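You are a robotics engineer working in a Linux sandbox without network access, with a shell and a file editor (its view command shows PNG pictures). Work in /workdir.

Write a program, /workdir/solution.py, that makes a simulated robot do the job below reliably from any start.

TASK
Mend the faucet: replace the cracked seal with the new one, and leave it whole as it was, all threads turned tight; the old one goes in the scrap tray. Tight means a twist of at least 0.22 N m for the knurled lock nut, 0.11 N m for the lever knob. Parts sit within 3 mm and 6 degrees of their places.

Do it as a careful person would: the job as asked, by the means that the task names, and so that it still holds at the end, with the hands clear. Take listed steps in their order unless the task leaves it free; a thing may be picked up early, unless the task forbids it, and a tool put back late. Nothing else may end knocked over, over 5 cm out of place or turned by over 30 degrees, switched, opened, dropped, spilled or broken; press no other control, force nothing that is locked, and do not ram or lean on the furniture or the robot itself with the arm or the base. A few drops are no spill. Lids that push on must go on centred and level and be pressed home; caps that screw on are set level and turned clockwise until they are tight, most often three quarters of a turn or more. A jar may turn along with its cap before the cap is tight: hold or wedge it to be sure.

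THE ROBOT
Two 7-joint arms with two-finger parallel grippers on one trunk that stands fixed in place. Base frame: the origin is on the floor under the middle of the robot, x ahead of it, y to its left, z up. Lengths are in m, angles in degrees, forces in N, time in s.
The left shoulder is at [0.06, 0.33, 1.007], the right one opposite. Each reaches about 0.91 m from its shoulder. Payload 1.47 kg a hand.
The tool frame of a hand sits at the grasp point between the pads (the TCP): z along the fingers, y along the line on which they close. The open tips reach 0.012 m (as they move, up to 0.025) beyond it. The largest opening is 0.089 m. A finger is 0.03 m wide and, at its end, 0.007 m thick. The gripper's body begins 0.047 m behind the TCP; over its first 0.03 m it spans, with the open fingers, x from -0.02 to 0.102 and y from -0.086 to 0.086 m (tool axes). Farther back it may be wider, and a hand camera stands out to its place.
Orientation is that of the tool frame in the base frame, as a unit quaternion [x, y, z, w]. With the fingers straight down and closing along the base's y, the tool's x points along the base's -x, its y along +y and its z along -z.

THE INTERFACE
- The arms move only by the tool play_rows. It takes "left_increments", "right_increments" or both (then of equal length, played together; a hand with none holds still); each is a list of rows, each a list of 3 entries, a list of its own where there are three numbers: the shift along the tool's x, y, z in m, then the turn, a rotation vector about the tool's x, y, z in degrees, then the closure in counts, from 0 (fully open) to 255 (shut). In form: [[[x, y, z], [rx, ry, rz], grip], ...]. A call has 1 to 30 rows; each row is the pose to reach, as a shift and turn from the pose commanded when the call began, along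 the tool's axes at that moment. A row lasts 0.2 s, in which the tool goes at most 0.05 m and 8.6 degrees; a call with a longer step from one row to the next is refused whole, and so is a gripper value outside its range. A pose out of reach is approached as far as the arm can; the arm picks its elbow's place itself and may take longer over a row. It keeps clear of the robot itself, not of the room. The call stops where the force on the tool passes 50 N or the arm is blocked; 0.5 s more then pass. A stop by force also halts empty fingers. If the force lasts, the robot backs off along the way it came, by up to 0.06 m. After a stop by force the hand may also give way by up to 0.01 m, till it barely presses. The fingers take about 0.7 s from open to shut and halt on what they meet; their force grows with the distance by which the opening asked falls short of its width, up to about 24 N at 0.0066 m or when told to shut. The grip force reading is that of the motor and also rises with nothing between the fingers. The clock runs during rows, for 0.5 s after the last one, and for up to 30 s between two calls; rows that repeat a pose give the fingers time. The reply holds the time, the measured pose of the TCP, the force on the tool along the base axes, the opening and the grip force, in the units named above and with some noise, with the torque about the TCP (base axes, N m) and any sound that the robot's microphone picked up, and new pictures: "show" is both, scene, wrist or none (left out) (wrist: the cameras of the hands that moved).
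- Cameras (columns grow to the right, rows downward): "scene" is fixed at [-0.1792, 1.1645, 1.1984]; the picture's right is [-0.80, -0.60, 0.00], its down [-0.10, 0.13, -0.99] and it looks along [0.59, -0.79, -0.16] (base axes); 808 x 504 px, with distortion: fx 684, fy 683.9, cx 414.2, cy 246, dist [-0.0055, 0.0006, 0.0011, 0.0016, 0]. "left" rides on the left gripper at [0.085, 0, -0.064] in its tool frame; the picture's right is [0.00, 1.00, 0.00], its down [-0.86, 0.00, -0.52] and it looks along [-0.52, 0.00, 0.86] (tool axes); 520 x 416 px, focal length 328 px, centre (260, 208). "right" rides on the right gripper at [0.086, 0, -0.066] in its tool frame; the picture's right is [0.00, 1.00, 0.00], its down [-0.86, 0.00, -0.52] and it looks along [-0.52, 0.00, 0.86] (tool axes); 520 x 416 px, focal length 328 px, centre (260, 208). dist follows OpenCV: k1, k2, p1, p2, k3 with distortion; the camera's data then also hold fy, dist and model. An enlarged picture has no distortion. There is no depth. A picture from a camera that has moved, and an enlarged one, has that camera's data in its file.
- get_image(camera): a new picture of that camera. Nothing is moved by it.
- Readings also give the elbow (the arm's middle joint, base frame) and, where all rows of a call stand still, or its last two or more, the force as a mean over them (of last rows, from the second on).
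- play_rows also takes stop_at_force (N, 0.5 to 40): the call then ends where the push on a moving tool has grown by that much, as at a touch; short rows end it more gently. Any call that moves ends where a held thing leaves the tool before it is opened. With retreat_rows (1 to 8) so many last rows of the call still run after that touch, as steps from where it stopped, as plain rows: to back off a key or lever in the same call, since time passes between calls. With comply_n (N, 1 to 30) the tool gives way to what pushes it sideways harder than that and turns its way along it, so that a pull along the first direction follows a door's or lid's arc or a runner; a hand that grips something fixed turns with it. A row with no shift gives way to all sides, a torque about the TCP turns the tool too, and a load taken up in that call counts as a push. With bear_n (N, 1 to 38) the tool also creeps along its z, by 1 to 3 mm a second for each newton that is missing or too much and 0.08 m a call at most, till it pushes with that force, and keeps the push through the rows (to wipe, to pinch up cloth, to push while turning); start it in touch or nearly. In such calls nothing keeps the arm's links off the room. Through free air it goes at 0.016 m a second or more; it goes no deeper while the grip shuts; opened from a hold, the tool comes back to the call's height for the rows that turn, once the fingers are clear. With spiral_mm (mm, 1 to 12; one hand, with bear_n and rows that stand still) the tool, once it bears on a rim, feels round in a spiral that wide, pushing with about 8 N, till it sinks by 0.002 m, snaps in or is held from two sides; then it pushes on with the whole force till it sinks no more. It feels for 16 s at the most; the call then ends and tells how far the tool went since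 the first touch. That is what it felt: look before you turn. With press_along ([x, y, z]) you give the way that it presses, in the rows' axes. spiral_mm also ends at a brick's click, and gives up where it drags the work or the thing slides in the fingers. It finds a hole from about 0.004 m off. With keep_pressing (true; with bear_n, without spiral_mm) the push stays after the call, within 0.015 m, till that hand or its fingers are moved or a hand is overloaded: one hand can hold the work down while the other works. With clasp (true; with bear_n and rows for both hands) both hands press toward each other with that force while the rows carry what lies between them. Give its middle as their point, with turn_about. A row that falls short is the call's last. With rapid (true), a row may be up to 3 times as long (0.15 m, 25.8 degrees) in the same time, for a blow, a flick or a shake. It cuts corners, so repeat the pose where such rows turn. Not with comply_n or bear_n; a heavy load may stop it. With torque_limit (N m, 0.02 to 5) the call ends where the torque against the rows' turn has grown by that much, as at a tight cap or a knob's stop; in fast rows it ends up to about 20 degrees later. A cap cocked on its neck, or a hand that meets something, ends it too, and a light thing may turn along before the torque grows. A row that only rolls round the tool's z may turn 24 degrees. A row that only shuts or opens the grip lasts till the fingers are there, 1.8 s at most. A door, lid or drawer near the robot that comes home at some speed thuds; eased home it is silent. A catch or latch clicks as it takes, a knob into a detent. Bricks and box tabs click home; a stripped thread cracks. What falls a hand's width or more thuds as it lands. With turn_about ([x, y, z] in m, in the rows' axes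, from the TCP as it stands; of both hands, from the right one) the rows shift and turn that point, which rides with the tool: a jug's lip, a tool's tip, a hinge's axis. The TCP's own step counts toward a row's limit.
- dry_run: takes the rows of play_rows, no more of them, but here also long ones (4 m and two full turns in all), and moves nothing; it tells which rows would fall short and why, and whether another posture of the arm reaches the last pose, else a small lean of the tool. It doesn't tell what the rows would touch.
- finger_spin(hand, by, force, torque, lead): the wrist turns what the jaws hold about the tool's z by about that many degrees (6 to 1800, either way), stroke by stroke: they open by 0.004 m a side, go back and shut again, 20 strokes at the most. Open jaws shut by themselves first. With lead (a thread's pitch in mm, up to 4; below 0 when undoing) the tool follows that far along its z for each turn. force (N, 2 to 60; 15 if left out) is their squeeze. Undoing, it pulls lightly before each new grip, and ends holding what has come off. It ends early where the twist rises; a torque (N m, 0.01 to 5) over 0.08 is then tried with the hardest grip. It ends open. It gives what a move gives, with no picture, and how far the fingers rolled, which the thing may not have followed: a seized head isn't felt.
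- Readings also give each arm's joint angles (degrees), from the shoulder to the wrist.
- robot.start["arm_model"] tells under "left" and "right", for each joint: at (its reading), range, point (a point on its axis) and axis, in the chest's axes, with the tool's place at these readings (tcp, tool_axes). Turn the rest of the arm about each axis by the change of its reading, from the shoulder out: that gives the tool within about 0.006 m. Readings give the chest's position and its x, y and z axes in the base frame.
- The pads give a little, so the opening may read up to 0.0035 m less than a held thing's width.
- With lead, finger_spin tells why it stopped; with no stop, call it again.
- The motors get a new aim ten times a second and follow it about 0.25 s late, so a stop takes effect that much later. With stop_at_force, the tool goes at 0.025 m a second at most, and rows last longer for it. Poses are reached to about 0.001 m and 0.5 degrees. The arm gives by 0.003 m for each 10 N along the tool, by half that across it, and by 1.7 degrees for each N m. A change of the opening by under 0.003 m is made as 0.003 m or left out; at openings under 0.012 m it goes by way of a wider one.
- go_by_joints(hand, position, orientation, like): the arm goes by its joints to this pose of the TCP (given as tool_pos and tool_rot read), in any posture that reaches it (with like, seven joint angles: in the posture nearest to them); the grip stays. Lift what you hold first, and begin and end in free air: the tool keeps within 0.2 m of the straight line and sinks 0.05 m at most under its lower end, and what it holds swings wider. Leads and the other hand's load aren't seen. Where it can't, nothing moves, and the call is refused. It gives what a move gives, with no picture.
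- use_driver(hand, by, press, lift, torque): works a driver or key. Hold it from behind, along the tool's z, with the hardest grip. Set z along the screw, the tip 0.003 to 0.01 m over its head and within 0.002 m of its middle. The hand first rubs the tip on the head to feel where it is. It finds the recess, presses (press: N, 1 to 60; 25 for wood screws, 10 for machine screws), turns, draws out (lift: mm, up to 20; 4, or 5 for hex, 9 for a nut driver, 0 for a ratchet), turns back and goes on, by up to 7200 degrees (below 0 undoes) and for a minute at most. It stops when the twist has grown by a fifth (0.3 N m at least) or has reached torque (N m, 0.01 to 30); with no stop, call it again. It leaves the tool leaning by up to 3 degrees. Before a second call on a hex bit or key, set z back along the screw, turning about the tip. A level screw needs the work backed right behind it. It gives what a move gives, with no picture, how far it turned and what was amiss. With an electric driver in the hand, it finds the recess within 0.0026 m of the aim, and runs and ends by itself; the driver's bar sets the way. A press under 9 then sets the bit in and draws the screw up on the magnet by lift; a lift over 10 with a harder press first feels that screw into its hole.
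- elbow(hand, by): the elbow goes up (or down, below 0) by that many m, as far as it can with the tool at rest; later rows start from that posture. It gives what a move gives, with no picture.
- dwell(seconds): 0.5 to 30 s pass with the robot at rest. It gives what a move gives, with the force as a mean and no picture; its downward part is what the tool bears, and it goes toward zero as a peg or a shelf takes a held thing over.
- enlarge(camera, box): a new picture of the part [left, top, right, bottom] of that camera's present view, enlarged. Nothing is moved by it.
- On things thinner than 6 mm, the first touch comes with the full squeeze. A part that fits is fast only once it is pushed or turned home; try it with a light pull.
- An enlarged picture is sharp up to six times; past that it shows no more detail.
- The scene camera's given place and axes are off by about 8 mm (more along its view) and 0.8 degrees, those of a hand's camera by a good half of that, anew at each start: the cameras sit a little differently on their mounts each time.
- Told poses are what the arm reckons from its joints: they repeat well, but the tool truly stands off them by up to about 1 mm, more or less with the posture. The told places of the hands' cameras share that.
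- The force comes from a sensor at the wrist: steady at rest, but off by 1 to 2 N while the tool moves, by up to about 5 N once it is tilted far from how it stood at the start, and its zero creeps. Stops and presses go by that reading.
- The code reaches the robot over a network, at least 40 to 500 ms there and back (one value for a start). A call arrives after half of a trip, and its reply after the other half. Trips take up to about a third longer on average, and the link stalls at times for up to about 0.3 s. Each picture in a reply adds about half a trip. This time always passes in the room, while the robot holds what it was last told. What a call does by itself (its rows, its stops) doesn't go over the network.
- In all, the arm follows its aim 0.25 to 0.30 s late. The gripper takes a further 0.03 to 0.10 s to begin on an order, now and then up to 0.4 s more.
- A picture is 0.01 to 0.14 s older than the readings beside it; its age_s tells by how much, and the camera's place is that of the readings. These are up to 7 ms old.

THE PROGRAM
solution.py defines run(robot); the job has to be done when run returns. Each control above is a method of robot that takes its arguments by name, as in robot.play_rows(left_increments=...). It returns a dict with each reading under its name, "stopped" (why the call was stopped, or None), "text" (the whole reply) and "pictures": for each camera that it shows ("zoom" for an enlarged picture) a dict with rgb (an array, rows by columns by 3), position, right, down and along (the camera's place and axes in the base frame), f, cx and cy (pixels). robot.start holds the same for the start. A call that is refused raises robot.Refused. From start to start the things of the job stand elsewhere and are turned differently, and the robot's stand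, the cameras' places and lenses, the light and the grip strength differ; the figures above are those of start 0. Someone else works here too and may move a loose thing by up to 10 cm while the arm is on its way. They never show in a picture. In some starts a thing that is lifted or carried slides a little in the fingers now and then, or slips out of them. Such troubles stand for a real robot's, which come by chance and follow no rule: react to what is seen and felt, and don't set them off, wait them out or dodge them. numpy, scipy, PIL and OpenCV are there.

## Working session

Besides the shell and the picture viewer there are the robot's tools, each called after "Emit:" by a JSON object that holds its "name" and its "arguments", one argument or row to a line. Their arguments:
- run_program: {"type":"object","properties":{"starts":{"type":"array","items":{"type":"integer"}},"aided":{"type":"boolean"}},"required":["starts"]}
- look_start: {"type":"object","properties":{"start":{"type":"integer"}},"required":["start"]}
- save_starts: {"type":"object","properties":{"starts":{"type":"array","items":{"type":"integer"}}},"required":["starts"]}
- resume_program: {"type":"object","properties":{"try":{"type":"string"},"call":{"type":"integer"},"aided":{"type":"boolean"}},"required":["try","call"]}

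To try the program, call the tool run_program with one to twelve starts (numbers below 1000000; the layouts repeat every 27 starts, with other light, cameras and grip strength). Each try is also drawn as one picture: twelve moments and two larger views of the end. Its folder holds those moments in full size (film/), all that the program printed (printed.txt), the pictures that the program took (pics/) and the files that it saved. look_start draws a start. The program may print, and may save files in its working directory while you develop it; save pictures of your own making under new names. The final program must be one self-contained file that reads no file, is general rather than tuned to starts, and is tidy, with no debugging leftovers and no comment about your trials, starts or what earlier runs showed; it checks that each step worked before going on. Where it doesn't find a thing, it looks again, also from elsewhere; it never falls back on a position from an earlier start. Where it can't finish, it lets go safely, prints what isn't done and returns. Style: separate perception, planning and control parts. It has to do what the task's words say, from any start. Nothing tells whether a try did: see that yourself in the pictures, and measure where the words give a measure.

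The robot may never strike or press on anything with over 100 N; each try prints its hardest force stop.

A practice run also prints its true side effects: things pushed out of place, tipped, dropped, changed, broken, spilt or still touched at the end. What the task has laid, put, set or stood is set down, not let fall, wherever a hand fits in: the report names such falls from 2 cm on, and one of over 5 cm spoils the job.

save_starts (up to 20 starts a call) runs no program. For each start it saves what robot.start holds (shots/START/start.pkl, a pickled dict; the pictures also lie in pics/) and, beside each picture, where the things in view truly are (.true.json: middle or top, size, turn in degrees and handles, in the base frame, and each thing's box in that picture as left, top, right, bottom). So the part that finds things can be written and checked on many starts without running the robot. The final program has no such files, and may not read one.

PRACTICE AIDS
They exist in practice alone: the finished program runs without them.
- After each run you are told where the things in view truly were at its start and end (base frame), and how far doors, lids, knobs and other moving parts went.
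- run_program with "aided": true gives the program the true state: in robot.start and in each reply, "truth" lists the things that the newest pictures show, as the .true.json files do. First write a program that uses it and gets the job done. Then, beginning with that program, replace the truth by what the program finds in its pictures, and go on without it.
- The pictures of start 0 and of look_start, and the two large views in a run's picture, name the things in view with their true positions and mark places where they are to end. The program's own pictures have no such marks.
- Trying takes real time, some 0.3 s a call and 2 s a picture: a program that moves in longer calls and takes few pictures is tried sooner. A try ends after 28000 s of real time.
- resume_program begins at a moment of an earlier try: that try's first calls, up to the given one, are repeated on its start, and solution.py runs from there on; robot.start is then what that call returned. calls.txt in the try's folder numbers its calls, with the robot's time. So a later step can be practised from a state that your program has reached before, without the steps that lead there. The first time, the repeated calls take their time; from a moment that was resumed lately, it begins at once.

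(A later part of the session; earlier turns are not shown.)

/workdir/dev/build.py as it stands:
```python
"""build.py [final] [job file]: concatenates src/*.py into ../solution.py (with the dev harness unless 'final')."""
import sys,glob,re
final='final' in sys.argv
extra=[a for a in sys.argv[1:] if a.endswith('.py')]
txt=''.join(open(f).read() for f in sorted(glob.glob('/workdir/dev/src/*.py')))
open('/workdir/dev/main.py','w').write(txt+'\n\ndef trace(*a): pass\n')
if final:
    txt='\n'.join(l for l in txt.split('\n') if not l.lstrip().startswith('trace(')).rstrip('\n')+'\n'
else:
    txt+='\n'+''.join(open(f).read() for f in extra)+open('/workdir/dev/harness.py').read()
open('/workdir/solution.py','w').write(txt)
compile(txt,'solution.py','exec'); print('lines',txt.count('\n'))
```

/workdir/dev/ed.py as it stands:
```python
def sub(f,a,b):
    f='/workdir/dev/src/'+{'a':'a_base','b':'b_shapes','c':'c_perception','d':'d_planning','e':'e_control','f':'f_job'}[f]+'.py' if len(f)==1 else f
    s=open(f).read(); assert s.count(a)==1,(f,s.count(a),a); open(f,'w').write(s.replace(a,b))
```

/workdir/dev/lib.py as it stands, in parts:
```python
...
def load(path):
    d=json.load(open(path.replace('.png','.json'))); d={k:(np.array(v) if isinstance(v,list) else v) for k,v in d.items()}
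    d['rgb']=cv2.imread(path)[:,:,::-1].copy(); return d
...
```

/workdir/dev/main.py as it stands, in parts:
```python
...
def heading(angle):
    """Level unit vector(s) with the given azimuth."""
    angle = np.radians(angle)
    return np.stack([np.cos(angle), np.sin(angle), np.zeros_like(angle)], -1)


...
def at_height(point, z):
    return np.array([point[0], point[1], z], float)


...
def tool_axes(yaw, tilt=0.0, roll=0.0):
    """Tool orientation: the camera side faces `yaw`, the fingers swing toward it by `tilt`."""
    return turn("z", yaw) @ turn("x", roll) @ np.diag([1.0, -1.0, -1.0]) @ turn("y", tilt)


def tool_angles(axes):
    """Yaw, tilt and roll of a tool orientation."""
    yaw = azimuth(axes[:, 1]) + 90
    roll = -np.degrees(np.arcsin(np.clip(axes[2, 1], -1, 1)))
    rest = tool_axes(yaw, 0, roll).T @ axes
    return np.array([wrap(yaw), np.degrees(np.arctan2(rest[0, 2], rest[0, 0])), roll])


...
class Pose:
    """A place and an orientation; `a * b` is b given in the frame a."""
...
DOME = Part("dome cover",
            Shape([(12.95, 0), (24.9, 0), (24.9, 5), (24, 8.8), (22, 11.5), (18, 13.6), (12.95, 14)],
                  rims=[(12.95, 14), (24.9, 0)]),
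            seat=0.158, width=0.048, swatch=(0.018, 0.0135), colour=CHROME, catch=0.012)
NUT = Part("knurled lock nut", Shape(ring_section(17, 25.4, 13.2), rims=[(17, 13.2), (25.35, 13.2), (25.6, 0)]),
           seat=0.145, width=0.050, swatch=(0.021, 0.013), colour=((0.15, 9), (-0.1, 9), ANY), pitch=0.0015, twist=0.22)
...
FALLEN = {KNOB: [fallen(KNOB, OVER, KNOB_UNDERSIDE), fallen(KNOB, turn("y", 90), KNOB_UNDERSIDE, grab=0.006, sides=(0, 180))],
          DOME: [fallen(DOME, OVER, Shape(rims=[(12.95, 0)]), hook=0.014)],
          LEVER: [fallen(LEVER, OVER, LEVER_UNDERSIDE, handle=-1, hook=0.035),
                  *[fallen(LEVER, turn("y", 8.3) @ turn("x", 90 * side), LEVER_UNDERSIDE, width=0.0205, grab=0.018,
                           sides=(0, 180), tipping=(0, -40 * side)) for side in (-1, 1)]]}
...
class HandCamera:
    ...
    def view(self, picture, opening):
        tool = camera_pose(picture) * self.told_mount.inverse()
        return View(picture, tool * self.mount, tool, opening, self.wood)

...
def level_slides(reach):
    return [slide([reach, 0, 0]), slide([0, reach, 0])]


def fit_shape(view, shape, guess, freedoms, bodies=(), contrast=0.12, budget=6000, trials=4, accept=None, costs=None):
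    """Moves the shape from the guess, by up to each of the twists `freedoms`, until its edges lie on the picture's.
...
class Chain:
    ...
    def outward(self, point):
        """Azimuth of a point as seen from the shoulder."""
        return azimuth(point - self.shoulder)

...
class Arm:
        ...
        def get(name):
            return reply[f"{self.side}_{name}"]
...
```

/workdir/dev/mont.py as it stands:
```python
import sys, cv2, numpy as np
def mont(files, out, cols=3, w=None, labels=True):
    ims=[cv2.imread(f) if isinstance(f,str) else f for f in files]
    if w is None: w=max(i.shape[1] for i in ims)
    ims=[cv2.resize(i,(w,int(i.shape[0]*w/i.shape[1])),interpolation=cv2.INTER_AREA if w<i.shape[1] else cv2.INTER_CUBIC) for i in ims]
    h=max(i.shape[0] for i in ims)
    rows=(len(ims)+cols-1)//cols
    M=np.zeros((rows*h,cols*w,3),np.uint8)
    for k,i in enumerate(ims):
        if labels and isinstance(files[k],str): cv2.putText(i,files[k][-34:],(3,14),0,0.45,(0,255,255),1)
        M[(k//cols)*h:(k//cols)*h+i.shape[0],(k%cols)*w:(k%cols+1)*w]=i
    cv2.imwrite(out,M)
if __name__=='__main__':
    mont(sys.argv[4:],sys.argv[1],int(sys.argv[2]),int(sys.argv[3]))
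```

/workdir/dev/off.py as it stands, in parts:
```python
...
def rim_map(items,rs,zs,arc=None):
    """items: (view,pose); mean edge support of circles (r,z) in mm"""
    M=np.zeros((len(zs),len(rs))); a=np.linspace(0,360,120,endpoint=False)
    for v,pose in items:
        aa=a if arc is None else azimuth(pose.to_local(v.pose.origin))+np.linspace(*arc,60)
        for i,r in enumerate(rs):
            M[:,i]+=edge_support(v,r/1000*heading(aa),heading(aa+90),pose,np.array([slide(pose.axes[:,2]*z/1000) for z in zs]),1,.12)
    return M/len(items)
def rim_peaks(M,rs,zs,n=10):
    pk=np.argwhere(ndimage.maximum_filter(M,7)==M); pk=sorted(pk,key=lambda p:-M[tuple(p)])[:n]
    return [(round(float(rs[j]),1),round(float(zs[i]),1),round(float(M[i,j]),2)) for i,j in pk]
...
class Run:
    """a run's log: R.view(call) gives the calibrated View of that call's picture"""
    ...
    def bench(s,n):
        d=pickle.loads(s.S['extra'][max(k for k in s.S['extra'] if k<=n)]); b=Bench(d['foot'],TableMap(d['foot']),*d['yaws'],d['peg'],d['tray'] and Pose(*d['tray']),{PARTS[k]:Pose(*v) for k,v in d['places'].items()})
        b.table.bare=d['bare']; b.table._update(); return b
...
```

```bash
cd /workdir/dev; cat > e1.py <<'EOF'
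from ed import sub
sub('d','''        for pull in (0.0, 0.06, 0.12):
            for z in np.arange(low, max(low, self.bench.foot[2] + 0.31) + 0.001, 0.015):
                corners = [Pose(at_height(pose.origin - pull * heading(self.chain.outward(pose.origin)), z), pose.axes)
                           for pose in (begin, end)]
''','''        for pull, steepest in ((0.0, 90), (0.06, 90), (0.12, 90), (0.0, 30), (0.0, 0), (0.08, 0)):
            for z in np.arange(low, max(low, self.bench.foot[2] + 0.31) + 0.001, 0.015):
                corners = [Pose(at_height(pose.origin - pull * heading(self.chain.outward(pose.origin)), z),
                                tool_axes(*np.minimum(tool_angles(pose.axes), (180, steepest, 90)))) for pose in (begin, end)]
''')
sub('d','''way + (sum(ramps, []) if pull else [])''','''way + (sum(ramps, []) if pull or steepest < 90 else [])''')
EOF
python3 e1.py; sed -i 's/        t=truth_of(part); p=at_height(t\[.centre.\],p\[2\])/        t=truth_of(part); p=at_height(t["centre"],p[2]) if t else p/; s/^    return \[t for t in _S\[.log.\]\[-1\]\[2\]\[.truth.\] if t\[.name.\]==part.name\]\[0\]/    return ([t for t in _S["log"][-1][2]["truth"] if t["name"]==part.name]+[None])[0]/' exp.py; grep -n "truth_of" -A1 exp.py | head; python3 build.py res_state.py exp.py; python3 mont.py m.png 4 400 $(ls ../runs/044_start27/pics/*.png | tail -12)
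```

```text
2:def truth_of(part):
3-    return ([t for t in _S["log"][-1][2]["truth"] if t["name"]==part.name]+[None])[0]
--
9:        t=truth_of(part); p=at_height(t["centre"],p[2]) if t else p
10-        arm.look_at(p,0.075); trace('far zoom',part.name)
lines 2272
```

View /workdir/dev/m.png

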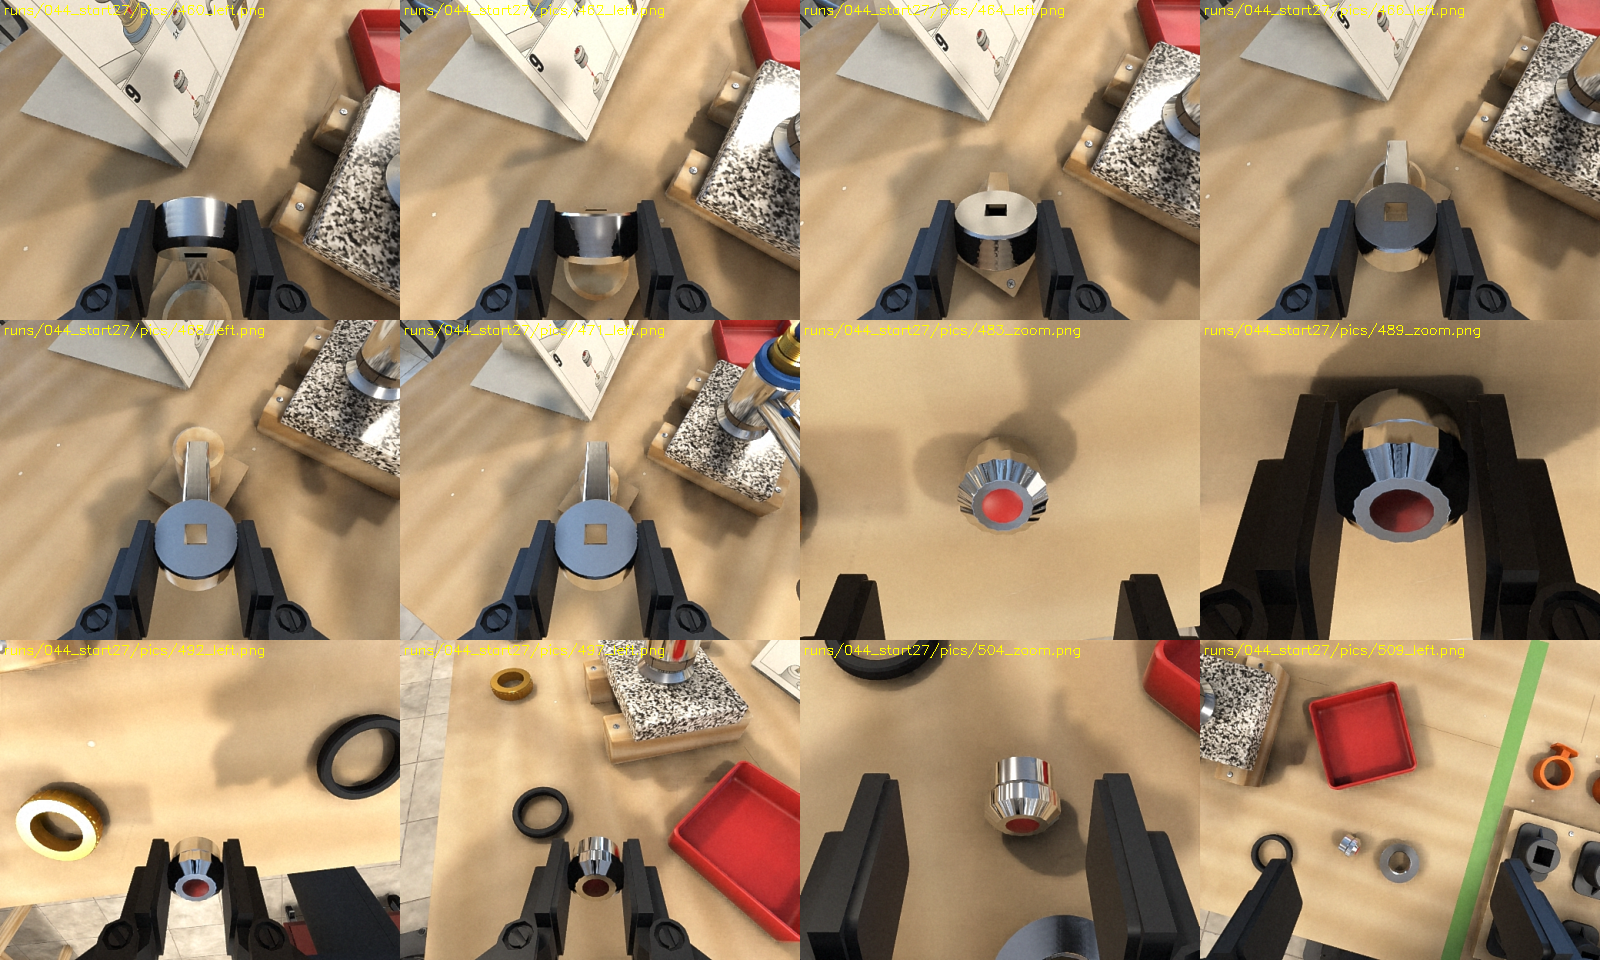

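Emit:
{"name": "resume_program", "arguments": {
  "try": "042_start27",
  "call": 299,
  "aided": true
}}

```text
start 27: the program ran to its end; ended at 3866 s after 1038 calls; force stops 0; side effects: none; picture: runs/045_start27/film.png
truly, at the start (base frame, m): new seal middle [0.517, 0.151, 0.744], turned -81.0 degrees; swivel spout middle [0.641, 0.338, 0.868], turned -70.0 degrees; blue top seal middle [0.67, 0.26, 0.871], turned -90.0 degrees; glide ring middle [0.67, 0.26, 0.88], turned -90.0 degrees; dome cover middle [0.67, 0.26, 0.905], turned -90.0 degrees; faucet lever middle [0.67, 0.229, 0.923], turned -90.0 degrees; knurled lock nut middle [0.67, 0.26, 0.891], turned -90.0 degrees; lever knob middle [0.67, 0.26, 0.943], turned -90.0 degrees; cracked seal middle [0.67, 0.26, 0.812], turned -90.0 degrees; scrap tray top [0.692, 0.075, 0.743], turned 30.0 degrees
truly, at the end (base frame, m): 
calls 1038 pics 97 sim 3865.6 real 7088 cpu 34
```

```bash
cd /workdir/dev; cut -c1-150 ../runs/045_start27/trace.txt | grep -v " at \[\|sweep \|table touch\|\] held\|grip \|tray\|leaflet" | tail -n +10 | head -150
```

```text
[1 632s] ######### dome cover
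[11 648s] lying dome cover <[0.5499 0.0439 0.7407] yaw -30.4 lean 0.0> 0.4972 [-0.4069 -0.1113 -0.4738]
      TRUE dome cover [0.55  0.044 0.747] yaw -114.0 tilt 0
[18 661s] plain True
      TRUE dome cover [0.786 0.386 0.826] yaw -135.0 tilt 56
      TRUE dome cover [0.78  0.389 0.829] yaw -140.0 tilt 73
      TRUE dome cover [0.774 0.397 0.831] yaw -140.0 tilt 99
      TRUE dome cover [0.768 0.407 0.829] yaw -139.0 tilt 124
      TRUE dome cover [0.758 0.419 0.826] yaw -139.0 tilt 138
[37 695s] swept [0.259  0.6066 0.1218] 0.0484  [ -17.3   45.1   -5.4   86.9   76.2   56.  -120.3]
      TRUE dome cover [0.758 0.419 0.886] yaw -139.0 tilt 138
      TRUE dome cover [ 0.549 -0.011  0.848] yaw 175.0 tilt 145
[48 717s] park dome cover <[ 0.5495 -0.0035  0.7407] yaw -94.3 lean 0.0> 0.092
[50 724s] down [  0.1194  -0.1983 -13.1544]
      TRUE dome cover [ 0.553 -0.008  0.747] yaw 166.0 tilt 180
[55 730s] lying dome cover <[ 0.5529 -0.0086  0.7407] yaw -94.3 lean 0.0> 0.4299 [-0.4842 -0.1217 -0.0316]
[62 745s] far shot dome cover
[63 745s] far zoom dome cover
[66 749s] far shot dome cover
[67 749s] far zoom dome cover
[69 752s] lying dome cover <[ 0.5533 -0.0072  0.7407] yaw 0.0 lean 0.0> 0.5966 [-0.5393 -0.1409 -0.3487]
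[70 752s] forms dome cover <[ 0.5533 -0.0072  0.7407] yaw 0.0 lean 0.0> [0.66, 0.64] <[ 0.5532 -0.0077  0.7407] yaw 0.0 lean 0.0>
[70 752s] FOUND <[ 0.5532 -0.0077  0.7407] yaw 0.0 lean 0.0>
[70 752s] ######### faucet lever
[76 765s] lying faucet lever <[0.677  0.5094 0.7407] yaw 15.4 lean 0.0> 0.5345 [-0.3927 -0.1217 -0.2185]
      TRUE faucet lever [0.708 0.518 0.751] yaw 15.0 tilt 0
      TRUE faucet lever [0.64  0.54  0.826] yaw 105.0 tilt 0
[88 788s] park faucet lever <[0.6474 0.5094 0.7407] yaw 105.0 lean 0.0> 0
[91 795s] down [ 0.356  -0.1985 -0.3989]
      TRUE faucet lever [0.64  0.54  0.751] yaw 105.0 tilt 0
[96 801s] lying faucet lever <[0.6473 0.5102 0.7407] yaw 104.5 lean 0.0> 0.5317 [-0.5833 -0.1371 -0.1212]
[103 818s] lying faucet lever <[0.6474 0.5103 0.7407] yaw -75.2 lean 0.0> 0.4907 [-0.4223 -0.1213 -0.2027]
      TRUE faucet lever [0.639 0.541 0.751] yaw 104.0 tilt 0
[112 836s] plain True
      TRUE faucet lever [0.784 0.379 0.811] yaw 124.0 tilt 82
      TRUE faucet lever [0.775 0.391 0.811] yaw -59.0 tilt 107
      TRUE faucet lever [0.771 0.4   0.82 ] yaw -59.0 tilt 137
      TRUE faucet lever [0.761 0.416 0.827] yaw -58.0 tilt 156
      TRUE faucet lever [0.741 0.449 0.832] yaw -58.0 tilt 166
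[128 868s] swept [-0.4385  0.5644 -0.3993] 0.0385  [ -29.7   48.3    1.1   77.5   60.6   68.1 -118.7]
      TRUE faucet lever [0.741 0.449 0.892] yaw -58.0 tilt 166
      TRUE faucet lever [0.462 0.096 0.832] yaw 102.0 tilt 173
[140 894s] park faucet lever <[0.4695 0.0605 0.7407] yaw -78.4 lean 0.0> 0.048
[143 901s] down [0.0594 0.1556 0.5572]
[152 914s] FAILED the arm does not reach its goal
[155 924s] ######### lever knob
      TRUE faucet lever [0.462 0.1   0.75 ] yaw 102.0 tilt 179
[165 943s] lying lever knob <[0.5015 0.254  0.7407] yaw -9.9 lean 0.0> 0.4158 [ 0.7491 -1.0902 -0.8765]
      TRUE lever knob [0.502 0.254 0.751] yaw -179.0 tilt 1
[173 958s] plain True
      TRUE lever knob [0.502 0.254 0.8  ] yaw -179.0 tilt 1
      TRUE lever knob [0.534 0.253 0.834] yaw -107.0 tilt 62
[178 967s] park lever knob <[0.5335 0.2525 0.7407] yaw 50.7 lean 0.0> 0.07611
[180 972s] down [ 0.1805  0.5061 -1.6009]
      TRUE lever knob [0.532 0.251 0.753] yaw -78.0 tilt 83
[185 979s] lying lever knob <[0.5338 0.2529 0.7407] yaw 50.7 lean 0.0> 0 [-0.4035 -0.1072 -0.0799]
[190 987s] far shot lever knob
[191 987s] far zoom lever knob
[195 999s] far shot lever knob
[196 999s] far zoom lever knob
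[198 1001s] lying lever knob <[0.6316 0.0894 0.7407] yaw 0.0 lean 0.0> 0.1606 [-0.0377  0.001   0.2105]
[198 1001s] lying lever knob <[0.6316 0.0894 0.7407] yaw 0.0 lean 0.0> 0.1606 [-0.0377  0.001   0.2105]
[198 1001s] lying lever knob <[0.6695 0.2605 0.7957] yaw 0.0 lean 0.0> 0 [-1.051  -0.1936 -0.4456]
[199 1001s] forms lever knob <[0.4615 0.0725 0.7407] yaw 0.0 lean 0.0> [0.16, 0.26, 0.34] <[0.4754 0.0683 0.7407] yaw -12.3 lean 0.0>
[206 1018s] lying fallen lever knob <[0.4677 0.0603 0.7407] yaw -90.9 lean 0.0> 0.2607 [-0.3743 -0.1165 -0.2664]
[210 1026s] lying fallen lever knob <[0.4588 0.066  0.7407] yaw -170.7 lean 0.0> 0.2204 [-0.5174 -0.1422 -0.0964]
[213 1033s] lying fallen lever knob <[0.4726 0.0762 0.7407] yaw 40.9 lean 0.0> 0.2276 [-0.8032 -0.1001  0.1464]
[217 1046s] lying fallen lever knob <[0.4594 0.0703 0.7407] yaw -168.9 lean 0.0> 0.2675 [-0.407  -0.112  -0.1084]
[221 1059s] lying fallen lever knob <[0.4725 0.0759 0.7407] yaw 42.5 lean 0.0> 0.2297 [-0.8044 -0.1067  0.1552]
[225 1072s] lying fallen lever knob <[0.4591 0.0703 0.7407] yaw -171.9 lean 0.0> 0.2746 [-0.41   -0.1116 -0.1107]
[225 1072s] FAILED the fallen lever knob does not stay where it is seen
[228 1085s] ######### knurled lock nut
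[234 1096s] lying knurled lock nut <[0.5021 0.3491 0.7407] yaw -27.5 lean 0.0> 0.6162 [ 0.6737  0.4938 -0.3311]
      TRUE knurled lock nut [0.503 0.349 0.747] yaw -27.0 tilt 0
[242 1110s] plain True
      TRUE knurled lock nut [0.786 0.384 0.827] yaw -74.0 tilt 56
      TRUE knurled lock nut [0.779 0.393 0.833] yaw -111.0 tilt 83
      TRUE knurled lock nut [0.771 0.405 0.834] yaw 133.0 tilt 111
      TRUE knurled lock nut [0.765 0.411 0.834] yaw 132.0 tilt 112
      TRUE knurled lock nut [0.754 0.423 0.834] yaw 132.0 tilt 112
[259 1140s] swept [ 2.1569 -1.4059  4.7578] 0.0504  [ 121.8  -58.8 -127.7   91.6   23.    30.9  -97.3]
      TRUE knurled lock nut [0.752 0.425 0.889] yaw 132.0 tilt 111
      TRUE knurled lock nut [0.518 0.269 0.85 ] yaw 98.0 tilt 118
[269 1158s] park knurled lock nut <[0.5175 0.2685 0.7407] yaw -82.7 lean 0.0> 0.092
[272 1164s] down [-0.3666  0.1736 10.1653]
[278 1172s] lying knurled lock nut <[0.5192 0.2888 0.7407] yaw -82.7 lean 0.0> 0.5294 [ 0.5751  0.4504 -0.1748]
[287 1192s] far shot knurled lock nut
[288 1192s] far zoom knurled lock nut
[291 1202s] far shot knurled lock nut
[292 1202s] far zoom knurled lock nut
[299 1218s] lying glide ring <[0.5177 0.4927 0.7407] yaw 19.5 lean 0.0> 0.7092 None
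[318 1257s] lowered glide ring [0. 0. 0.] 0.6404 [-1.1  0.1  1.8]
[324 1265s] on post glide ring [ 0.1245 -0.0468  0.5321] 0.6212 [-0.358  -0.0836  0.4131]
[330 1274s] lying knurled lock nut <[0.52   0.288  0.7407] yaw 0.0 lean 0.0> 0.5278 None
[335 1281s] lying knurled lock nut <[0.52   0.2885 0.7407] yaw 0.0 lean 0.0> 0.5026 [ 0.6575  0.4849 -0.1147]
      TRUE swivel spout [0.641 0.339 0.866] yaw -69.0 tilt 1
      TRUE glide ring [0.67  0.26  0.881] yaw -89.0 tilt 1
      TRUE knurled lock nut [0.52  0.288 0.747] yaw 82.0 tilt 180
      TRUE lever knob [0.549 0.233 0.753] yaw 158.0 tilt 83
      TRUE knurled lock nut [0.52  0.288 0.797] yaw 82.0 tilt 180
      TRUE knurled lock nut [0.669 0.26  0.961] yaw 126.0 tilt 180
[350 1313s] lowered knurled lock nut [0. 0. 0.] 0.6331 [-0.1 -0.4  0.4]
[351 1353s] spin 720 6 [0.6704 0.26   0.9107] -136.5 
[355 1399s] spin 720 3 [0.6699 0.2595 0.9154] -140.1 
[360 1448s] spin 720 8.674e-16 [0.6704 0.26   0.9159] -140.8 
[364 1494s] spin 720 0 [0.6696 0.2608 0.9104] -141.1 
[368 1543s] spin 720 0 [0.6696 0.2598 0.9127] -140.7 
[372 1591s] spin 720 0 [0.6699 0.2595 0.9122] -141.3 
[376 1640s] spin 720 0 [0.6705 0.2597 0.9138] -141 
[388 1669s] free after 1
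      TRUE swivel spout [0.661 0.344 0.866] yaw -84.0 tilt 2
      TRUE blue top seal [0.67  0.26  0.872] yaw -137.0 tilt 2
      TRUE glide ring [0.67  0.26  0.881] yaw 148.0 tilt 2
      TRUE knurled lock nut [0.502 0.269 0.822] yaw -128.0 tilt 178
[395 1685s] park knurled lock nut <[0.5015 0.2685 0.7407] yaw -7.9 lean 0.0> 0.084
[397 1691s] down [0.5709 0.647  0.    ]
      TRUE knurled lock nut [0.503 0.269 0.746] yaw -128.0 tilt 180
[402 1697s] lying knurled lock nut <[0.5034 0.2693 0.7407] yaw -7.9 lean 0.0> 0.5021 [ 0.6733  0.4689 -0.373 ]
[407 1704s] lying knurled lock nut <[0.5034 0.2694 0.7407] yaw -7.9 lean 0.0> 0.4831 [ 0.6878  0.4867 -0.3671]
      TRUE knurled lock nut [0.503 0.27  0.747] yaw -128.0 tilt 180
      TRUE knurled lock nut [0.502 0.27  0.797] yaw -128.0 tilt 180
      TRUE knurled lock nut [0.669 0.261 0.961] yaw -97.0 tilt 180
[425 1740s] lowered knurled lock nut [0. 0. 0.] 4.132 [ 1.3 -0.4 -1.1]
[426 1782s] spin 720 6 [0.6695 0.2606 0.9137] -141.9 
[545 1965s] twists [ 0.    0.    0.   -0.01  0.    0.01  0.    0.    0.    0.01  0.    0.    0.    0.    0.   -0.01  0.    0.    0.    0.    0.    0. 
  0.    0.   -0.01  0.    0.   -0.01  0.    0.01  0.    0.    0.    0.    0.   -0.01  0.   -0.01 -0.01 -0.01 -0.01  0.    0.    0.  ]
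[547 2019s] spin 720 1.417 [0.6697 0.2596 0.9105] -2.1 
[551 2066s] spin 720 0 [0.6707 0.2612 0.9143] -141 
[555 2114s] spin 720 0 [0.6701 0.2597 0.9109] -141.2 
[559 2163s] spin 720 0 [0.6707 0.26   0.9139] -141.4 
[563 2211s] spin 720 0 [0.6696 0.2604 0.9138] -142 
[574 2239s] free after 1
      TRUE swivel spout [0.687 0.343 0.865] yaw -101.0 tilt 2
      TRUE knurled lock nut [0.502 0.268 0.823] yaw -68.0 tilt 179
[581 2256s] park knurled lock nut <[0.5015 0.2685 0.7407] yaw -7.9 lean 0.0> 0.084
[584 2263s] down [ 0.2708  0.2394 -0.7   ]
[588 2268s] lying knurled lock nut <[0.5026 0.269  0.7407] yaw -7.9 lean 0.0> 0.5069 [ 0.6752  0.479  -0.3576]
[593 2274s] lying knurled lock nut <[0.5025 0.2691 0.7407] yaw -7.9 lean 0.0> 0.471 [ 0.6796  0.4665 -0.3698]
      TRUE knurled lock nut [0.502 0.269 0.747] yaw -68.0 tilt 180
      TRUE knurled lock nut [0.503 0.269 0.796] yaw -68.0 tilt 180
      TRUE knurled lock nut [0.67  0.26  0.962] yaw -37.0 tilt 180
[612 2312s] lowered knurled lock nut [0. 0. 0.] 1.433 [-0.6 -0.7  0.9]
[613 2354s] spin 720 6 [0.6701 0.26   0.9116] -141.9 
[731 2536s] twists [ 0.    0.   -0.01  0.    0.    0.    0.    0.    0.   -0.01  0.   -0.01 -0.01  0.   -0.01  0.    0.    0.    0.    0.   -0.01  0. 
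 -0.01  0.    0.    0.   -0.01  0.   -0.01 -0.01  0.   -0.01  0.   -0.01  0.   -0.01 -0.01 -0.01 -0.01 -0.01 -0.01 -0.01 -0.01 -0.02]
[733 2590s] spin 720 1.417 [0.6705 0.2596 0.9136] -2.8 
[737 2637s] spin 720 0 [0.6703 0.2595 0.9138] -141.3 
[741 2685s] spin 720 0 [0.6703 0.2608 0.9125] -141 
[745 2733s] spin 720 0 [0.671  0.2608 0.914 ] -141.5 
[749 2782s] spin 720 0 [0.6694 0.2591 0.9129] -141.4 
```

```bash
cd /workdir/dev
grep " at \[" ../runs/045_start27/trace.txt | sed -n '8,40p' | cut -c1-140; cat > t_f.py <<'EOF'
from off import *
R0=Run('042_start27')
def Res(name):
    R=Run.__new__(Run); R.dir=f'/workdir/runs/{name}'; R.S=pickle.load(open(R.dir+'/log.pkl','rb')); R.log=R.S['log']; R.side='left'; R.cam=R0.cam; R.foot=R0.foot
    files=sorted(f for f in glob.glob(R.dir+'/pics/*.png') if not f.split('/')[-1].startswith('000')); files.sort(key=lambda f:int(f.split('/')[-1].split('_')[0]))
    calls=[i for i,l in enumerate(R.log) if i and l[2].get('pictures')]; R.files=dict(zip(calls,files[-len(calls):])); return R
if __name__=='__main__':
    R=Res('045_start27'); print({k:v.split('/')[-1] for k,v in R.files.items() if k<420})
    mont('m.png',4,400,[R.files[k] for k in (11,55,63,67,185,191,196,198,234,288,292,335)]) if 0 else None
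    import os; os.system('python3 mont.py m.png 4 400 '+' '.join(R.files[k] for k in (11,55,63,67,185,191,196,198,234,288,292,335)))
EOF
python3 t_f.py | cut -c1-300
```

```text
[87 788s] at [0.6477 0.5092 0.8422] [105.   -0.4  -0.3] [ 18.8  46.2 -49.   87.4  37.8  63.6  66.4]
[102 818s] at [0.6477 0.5098 0.8273] [-75.6   0.1  -0.1] [  -1.7   38.1  -19.5   89.1   14.5   55.5 -101.4]
[117 846s] at [0.8004 0.3516 0.9136] [-58.2  55.2   0.3] [ -16.4   48.8    3.9   69.    60.8   59.3 -104.7]
[139 894s] at [0.4731 0.0459 0.8473] [101.9  62.2  -0.1] [ 45.9  64.4   7.1  49.4 -34.8 122.9 151.1]
[164 943s] at [0.5023 0.2535 0.8295] [-9.6  0.1  0.1] [ 114.3  -38.6 -100.2  128.5  -48.6   55.    34.9]
[177 967s] at [0.5239 0.2403 0.8423] [50.5 61.9  0.2] [ 91.6  32.4 -61.8 134.9 -59.5  39.7 136.8]
[189 987s] at [0.5928 0.1653 0.9672] [62.1 31.   0.3] [ 75.   25.7 -55.1 101.3 -11.6  61.4  90.6]
[194 999s] at [0.5506 0.29   0.9674] [-114.6   30.9    0. ] [111.9 -64.  -85.9  97.2 -33.   87.6 -85. ]
[197 1001s] at [0.5506 0.29   0.9674] [-114.6   30.9    0. ] [111.9 -64.  -85.9  97.2 -33.   87.6 -85. ]
[205 1018s] at [0.475  0.0681 0.8316] [-12.1   0.1  -0.1] [ 155.3  -28.3 -119.5  120.9  -33.1   49.1   43.5]
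[209 1026s] at [0.468  0.0606 0.832 ] [-91.1  -0.    0.2] [ 147.2  -40.7 -106.7  119.7  -48.    57.3  -24.6]
[212 1033s] at [0.4583 0.0659 0.8319] [-170.7    0.1   -0. ] [141.9 -52.7 -97.6 120.5 -59.1  66.6 -97.4]
[216 1046s] at [0.4725 0.0761 0.8313] [40.9 -0.2  0.3] [ 158.7  -23.8 -124.7  122.5  -26.9   47.1   91.7]
[220 1059s] at [0.4596 0.0701 0.8313] [-168.6    0.1    0.2] [140.5 -56.1 -95.7 120.8 -62.   68.9 -94.3]
[224 1072s] at [0.4725 0.0759 0.8312] [42.3  0.1 -0.1] [ 157.1  -24.4 -123.   122.9  -28.4   46.7   94.2]
[233 1096s] at [0.5027 0.3494 0.825 ] [-12.6   0.2   0.1] [ 136.   -10.4 -138.5  133.3  -11.    39.2   -7.1]
[248 1124s] at [0.7858 0.3863 0.8937] [-48.5  55.1   0.2] [ 130.8  -55.7 -129.    84.7   21.2   32.   -87.5]
[268 1158s] at [0.5157 0.285  0.8534] [-82.8  62.2   0.1] [  99.6  -44.1 -113.7  128.6   29.4   47.8 -122.8]
[286 1192s] at [0.5769 0.1814 0.9673] [63.3 30.9 -0.1] [-85.9 -58.3  88.8 105.2  32.1  66.   61. ]
[290 1202s] at [0.5345 0.308  0.9668] [-112.7   30.7    0.1] [ -40.9   15.3   34.9  103.    18.3   80.2 -124.2]
[298 1218s] at [0.5183 0.4926 0.8241] [19.6  0.1 -0.1] [-49.1  17.1  30.3 123.7 -12.6  42.1   9. ]
[315 1248s] at [0.6692 0.2604 0.9782] [-6.5 -0.1  0.6] [-19.7  33.8  38.5  75.4 -21.3  78.   12. ]
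[323 1265s] at [0.67   0.2602 0.9952] [-6.5 -0.2 -0. ] [-19.5  34.   39.   72.5 -20.8  80.7  11.4]
[329 1274s] at [0.5173 0.2689 0.8252] [-22.4   0.1   0.1] [-36.4  15.   44.4 129.  -16.1  41.1  -3.1]
[334 1281s] at [0.5201 0.288  0.8247] [-20.5   0.1   0.1] [-37.5  14.9  43.2 129.  -15.6  41.   -3.9]
[348 1305s] at [0.6693 0.2601 0.9787] [23.7 -0.  -0.2] [-19.8  33.3  37.9  76.  -20.1  77.3  41.5]
[384 1658s] at [0.6704 0.2603 0.9958] [-96.3  -0.1   0.1] [ -3.9  29.4  14.9  73.4  -7.5  78.1 -85.7]
[394 1685s] at [0.5015 0.2693 0.8399] [-7.8  0.1 -0.1] [ 15.4   6.4  -7.7 132.3   1.5  41.1  -1.1]
[406 1704s] at [0.5031 0.2693 0.8245] [-7.9  0.1 -0.1] [ 14.9   8.6  -7.1 132.6   1.9  38.8  -1.5]
[423 1732s] at [0.6695 0.2611 0.9783] [23.5 -0.1 -0.3] [12.3 28.7 -8.2 76.6  4.3 74.8 27.6]
[570 2228s] at [0.6696 0.2603 0.9949] [-96.6  -0.1   0.1] [ -4.   29.3  15.   73.7  -7.6  78.  -85.8]
[580 2256s] at [0.502  0.269  0.8402] [-7.8 -0.2  0.2] [ 15.6   6.7  -7.7 131.8   1.   41.8  -0.7]
[592 2274s] at [0.5025 0.269  0.8244] [-7.9 -0.1  0.1] [ 15.    8.7  -7.1 132.4   1.5  39.1  -1.1]
{11: '358_zoom.png', 17: '364_zoom.png', 29: '377_left.png', 31: '379_left.png', 33: '381_left.png', 35: '383_left.png', 37: '385_left.png', 40: '388_left.png', 48: '397_left.png', 55: '404_zoom.png', 62: '412_left.png', 63: '413_zoom.png', 66: '416_left.png', 67: '417_zoom.png', 69: '419_left.png',
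```

View /workdir/dev/m.png

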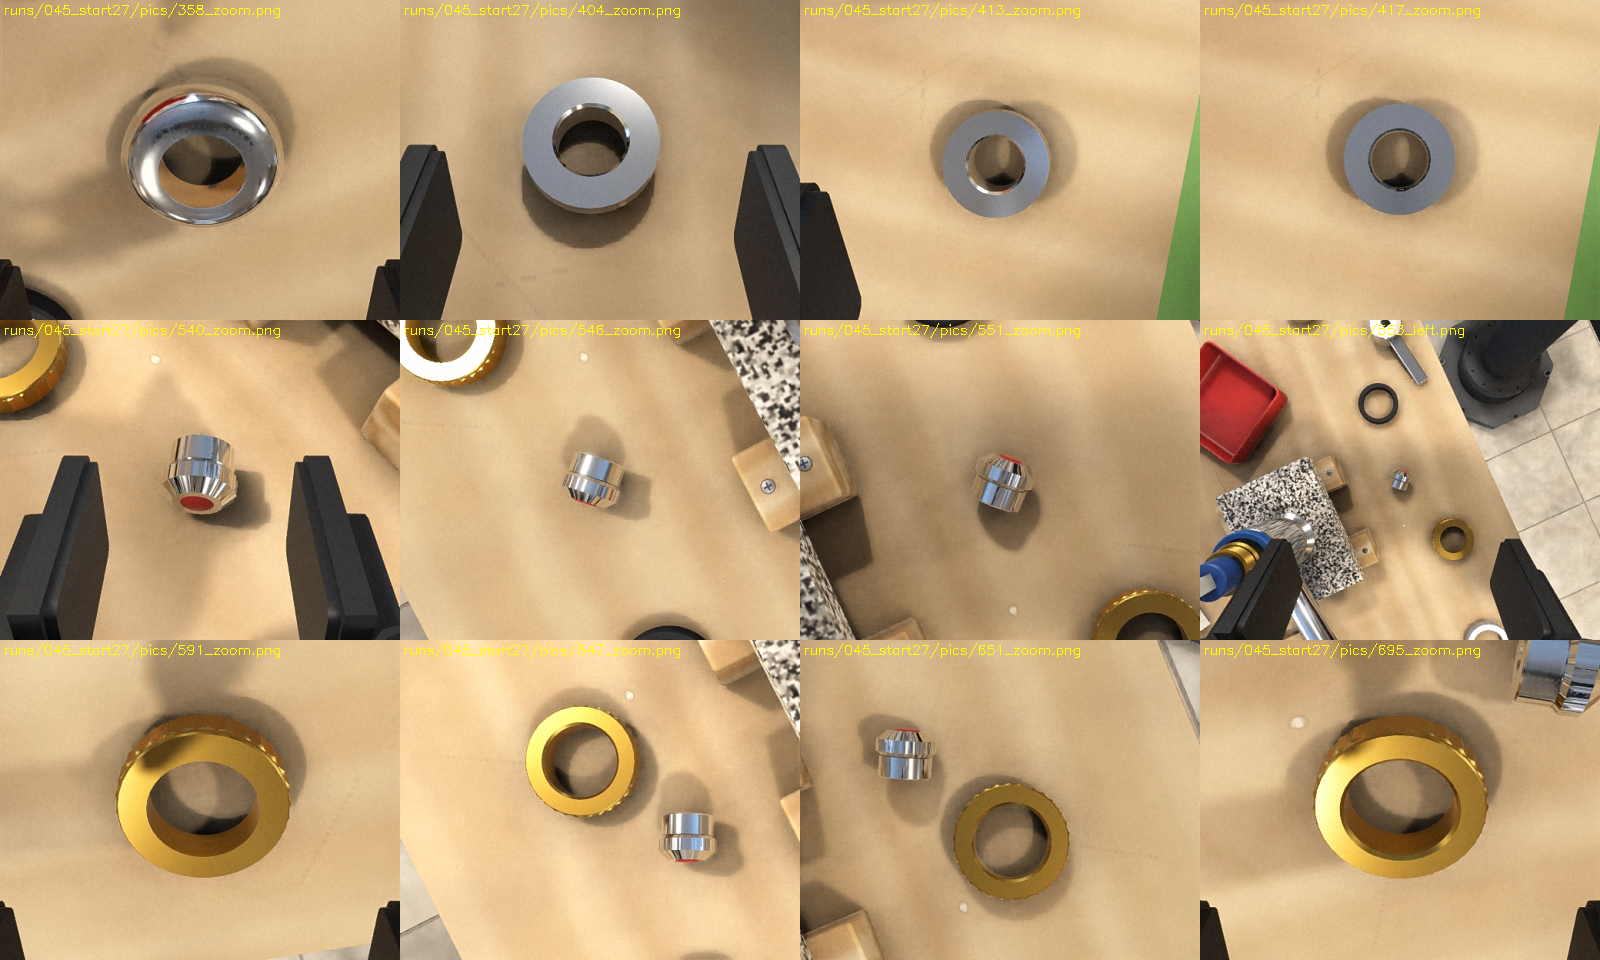

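```bash
cd /workdir/dev; grep -h "lowered knurled\|lowered lever knob" ../runs/04[02]_*/trace.txt | awk '{print $4,$(NF-4),$(NF-3)}' | grep -o "\(knurled\|lever\).*" | head -0; grep -h "lowered knurled" ../runs/04[02]_*/trace.txt | sed 's/.*\] \([0-9.-]*\) \[.*/\1/' | sort -n | tr '\n' ' '; echo; cat > t_g.py <<'EOF'
from t_f import *
R=Res('045_start27')
for n in range(143,156):
    l=R.log[n]
    if 'left_tool_pos' in l[2]: print(n,l[0],l[2]['left_tool_pos'],tool_angles(Rotation.from_quat(l[2]['left_tool_rot']).as_matrix()).round(),l[2]['left_joint angles'],l[2]['stopped'])
z=R.foot[2]
rs=np.arange(10,28,.2); zs=np.arange(-1,16,.2)
def fitted(n,part,xy):
    v=R.view(n); return v,fit_shape(v,part.shape,Pose([*xy,z]),level_slides(.006)).pose
D=FALLEN[DOME][0]
print('dome over',rim_peaks(rim_map([fitted(n,D,(.553,-.008)) for n in (55,63,67,70)],rs,zs),rs,zs))
print('nut over',rim_peaks(rim_map([fitted(n,NUT,(.52,.288)) for n in (278,288,292,335)]+[fitted(n,NUT,(.503,.269)) for n in (402,407,588)],rs,zs),rs,zs))
print('nut up',rim_peaks(rim_map([fitted(234,NUT,(.502,.349))],rs,zs),rs,zs))
EOF
python3 t_g.py
```

```text
8.332 8.333 8.633 8.834 8.929 8.932 8.933 9.032 9.033 9.033 9.13 9.133 9.232 9.33 9.331 9.434 9.531 9.533 9.734 17.53 17.73 17.93 18.43 18.83 19.33 19.43 19.63 20.13 20.53 20.53 21.03 21.13 
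143 play_rows [0.4726, 0.0461, 0.7724] [102.  62.   0.] [46.1, 71.7, 6.2, 47.9, -33.4, 117.2, 153.5] stopped in row 13 (left hand): the force on the tool changed by as much as was asked; the commanded pose now lies on the row's line, as far along as the tool got
144 play_rows [0.4727, 0.0459, 0.7728] [102.  62.   0.] [46.1, 71.7, 6.1, 47.8, -33.4, 117.2, 153.5] None
145 play_rows [0.476, 0.0237, 0.7847] [101.  62.  -0.] [50.6, 87.0, 0.4, 18.1, -32.4, 129.0, 144.5] None
146 play_rows [0.4746, 0.0224, 0.786] [101.  62.  -0.] [50.7, 85.9, 0.3, 19.9, -32.0, 128.5, 145.1] None
147 play_rows [0.4736, 0.0215, 0.7862] [101.  62.  -0.] [51.1, 83.9, -1.4, 23.4, -30.0, 127.1, 145.7] None
148 play_rows [0.4731, 0.0206, 0.7872] [101.  62.  -0.] [51.1, 85.1, -1.0, 21.1, -30.5, 128.1, 145.2] None
149 play_rows [0.472, 0.0196, 0.7878] [101.  62.  -0.] [51.7, 83.4, -3.4, 24.1, -28.1, 126.7, 145.5] None
150 play_rows [0.4721, 0.0193, 0.7888] [101.  62.  -0.] [52.1, 83.8, -5.3, 23.3, -26.6, 126.9, 144.9] None
151 play_rows [0.4715, 0.0191, 0.789] [101.  62.  -0.] [52.0, 85.2, -5.1, 20.7, -27.0, 128.1, 144.4] None
152 play_rows [0.4715, 0.0192, 0.7891] [101.  62.  -0.] [52.0, 85.2, -5.1, 20.8, -27.0, 128.1, 144.4] None
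153 play_rows [0.4714, 0.0192, 0.7891] [101.  62.  -0.] [52.0, 85.2, -5.1, 20.8, -27.0, 128.1, 144.4] None
154 play_rows [0.4698, 0.0212, 0.9374] [101.  62.  -0.] [58.0, 72.8, -30.5, 23.7, -13.3, 135.3, 130.5] None
155 play_rows [0.4699, 0.0215, 0.9374] [101.  61.  -0.] [57.9, 72.7, -30.5, 23.7, -13.3, 135.3, 130.5] None
dome over [(14.2, 14.8, 0.68), (24.8, 14.6, 0.62), (13.2, 11.4, 0.6), (14.0, 10.8, 0.59), (12.6, 2.6, 0.57), (12.6, 7.8, 0.53), (25.8, 3.2, 0.38), (26.2, -1.0, 0.38), (26.0, -0.2, 0.38), (27.2, 8.8, 0.23)]
nut over [(18.2, 14.0, 0.64), (17.0, 12.4, 0.61), (25.2, 14.0, 0.58), (16.6, 1.8, 0.39), (26.4, 3.0, 0.3), (27.2, 1.6, 0.28), (14.2, 5.6, 0.27), (27.0, 5.0, 0.27), (27.2, -1.0, 0.24), (10.4, -1.0, 0.23)]
nut up [(17.0, 13.2, 0.72), (25.4, 13.4, 0.67), (26.8, 11.2, 0.45), (16.6, 2.2, 0.38), (13.8, 6.6, 0.37), (26.0, 0.8, 0.33), (26.8, -0.2, 0.29), (10.2, -0.4, 0.28), (18.6, -1.0, 0.27), (22.2, 5.8, 0.27)]
```

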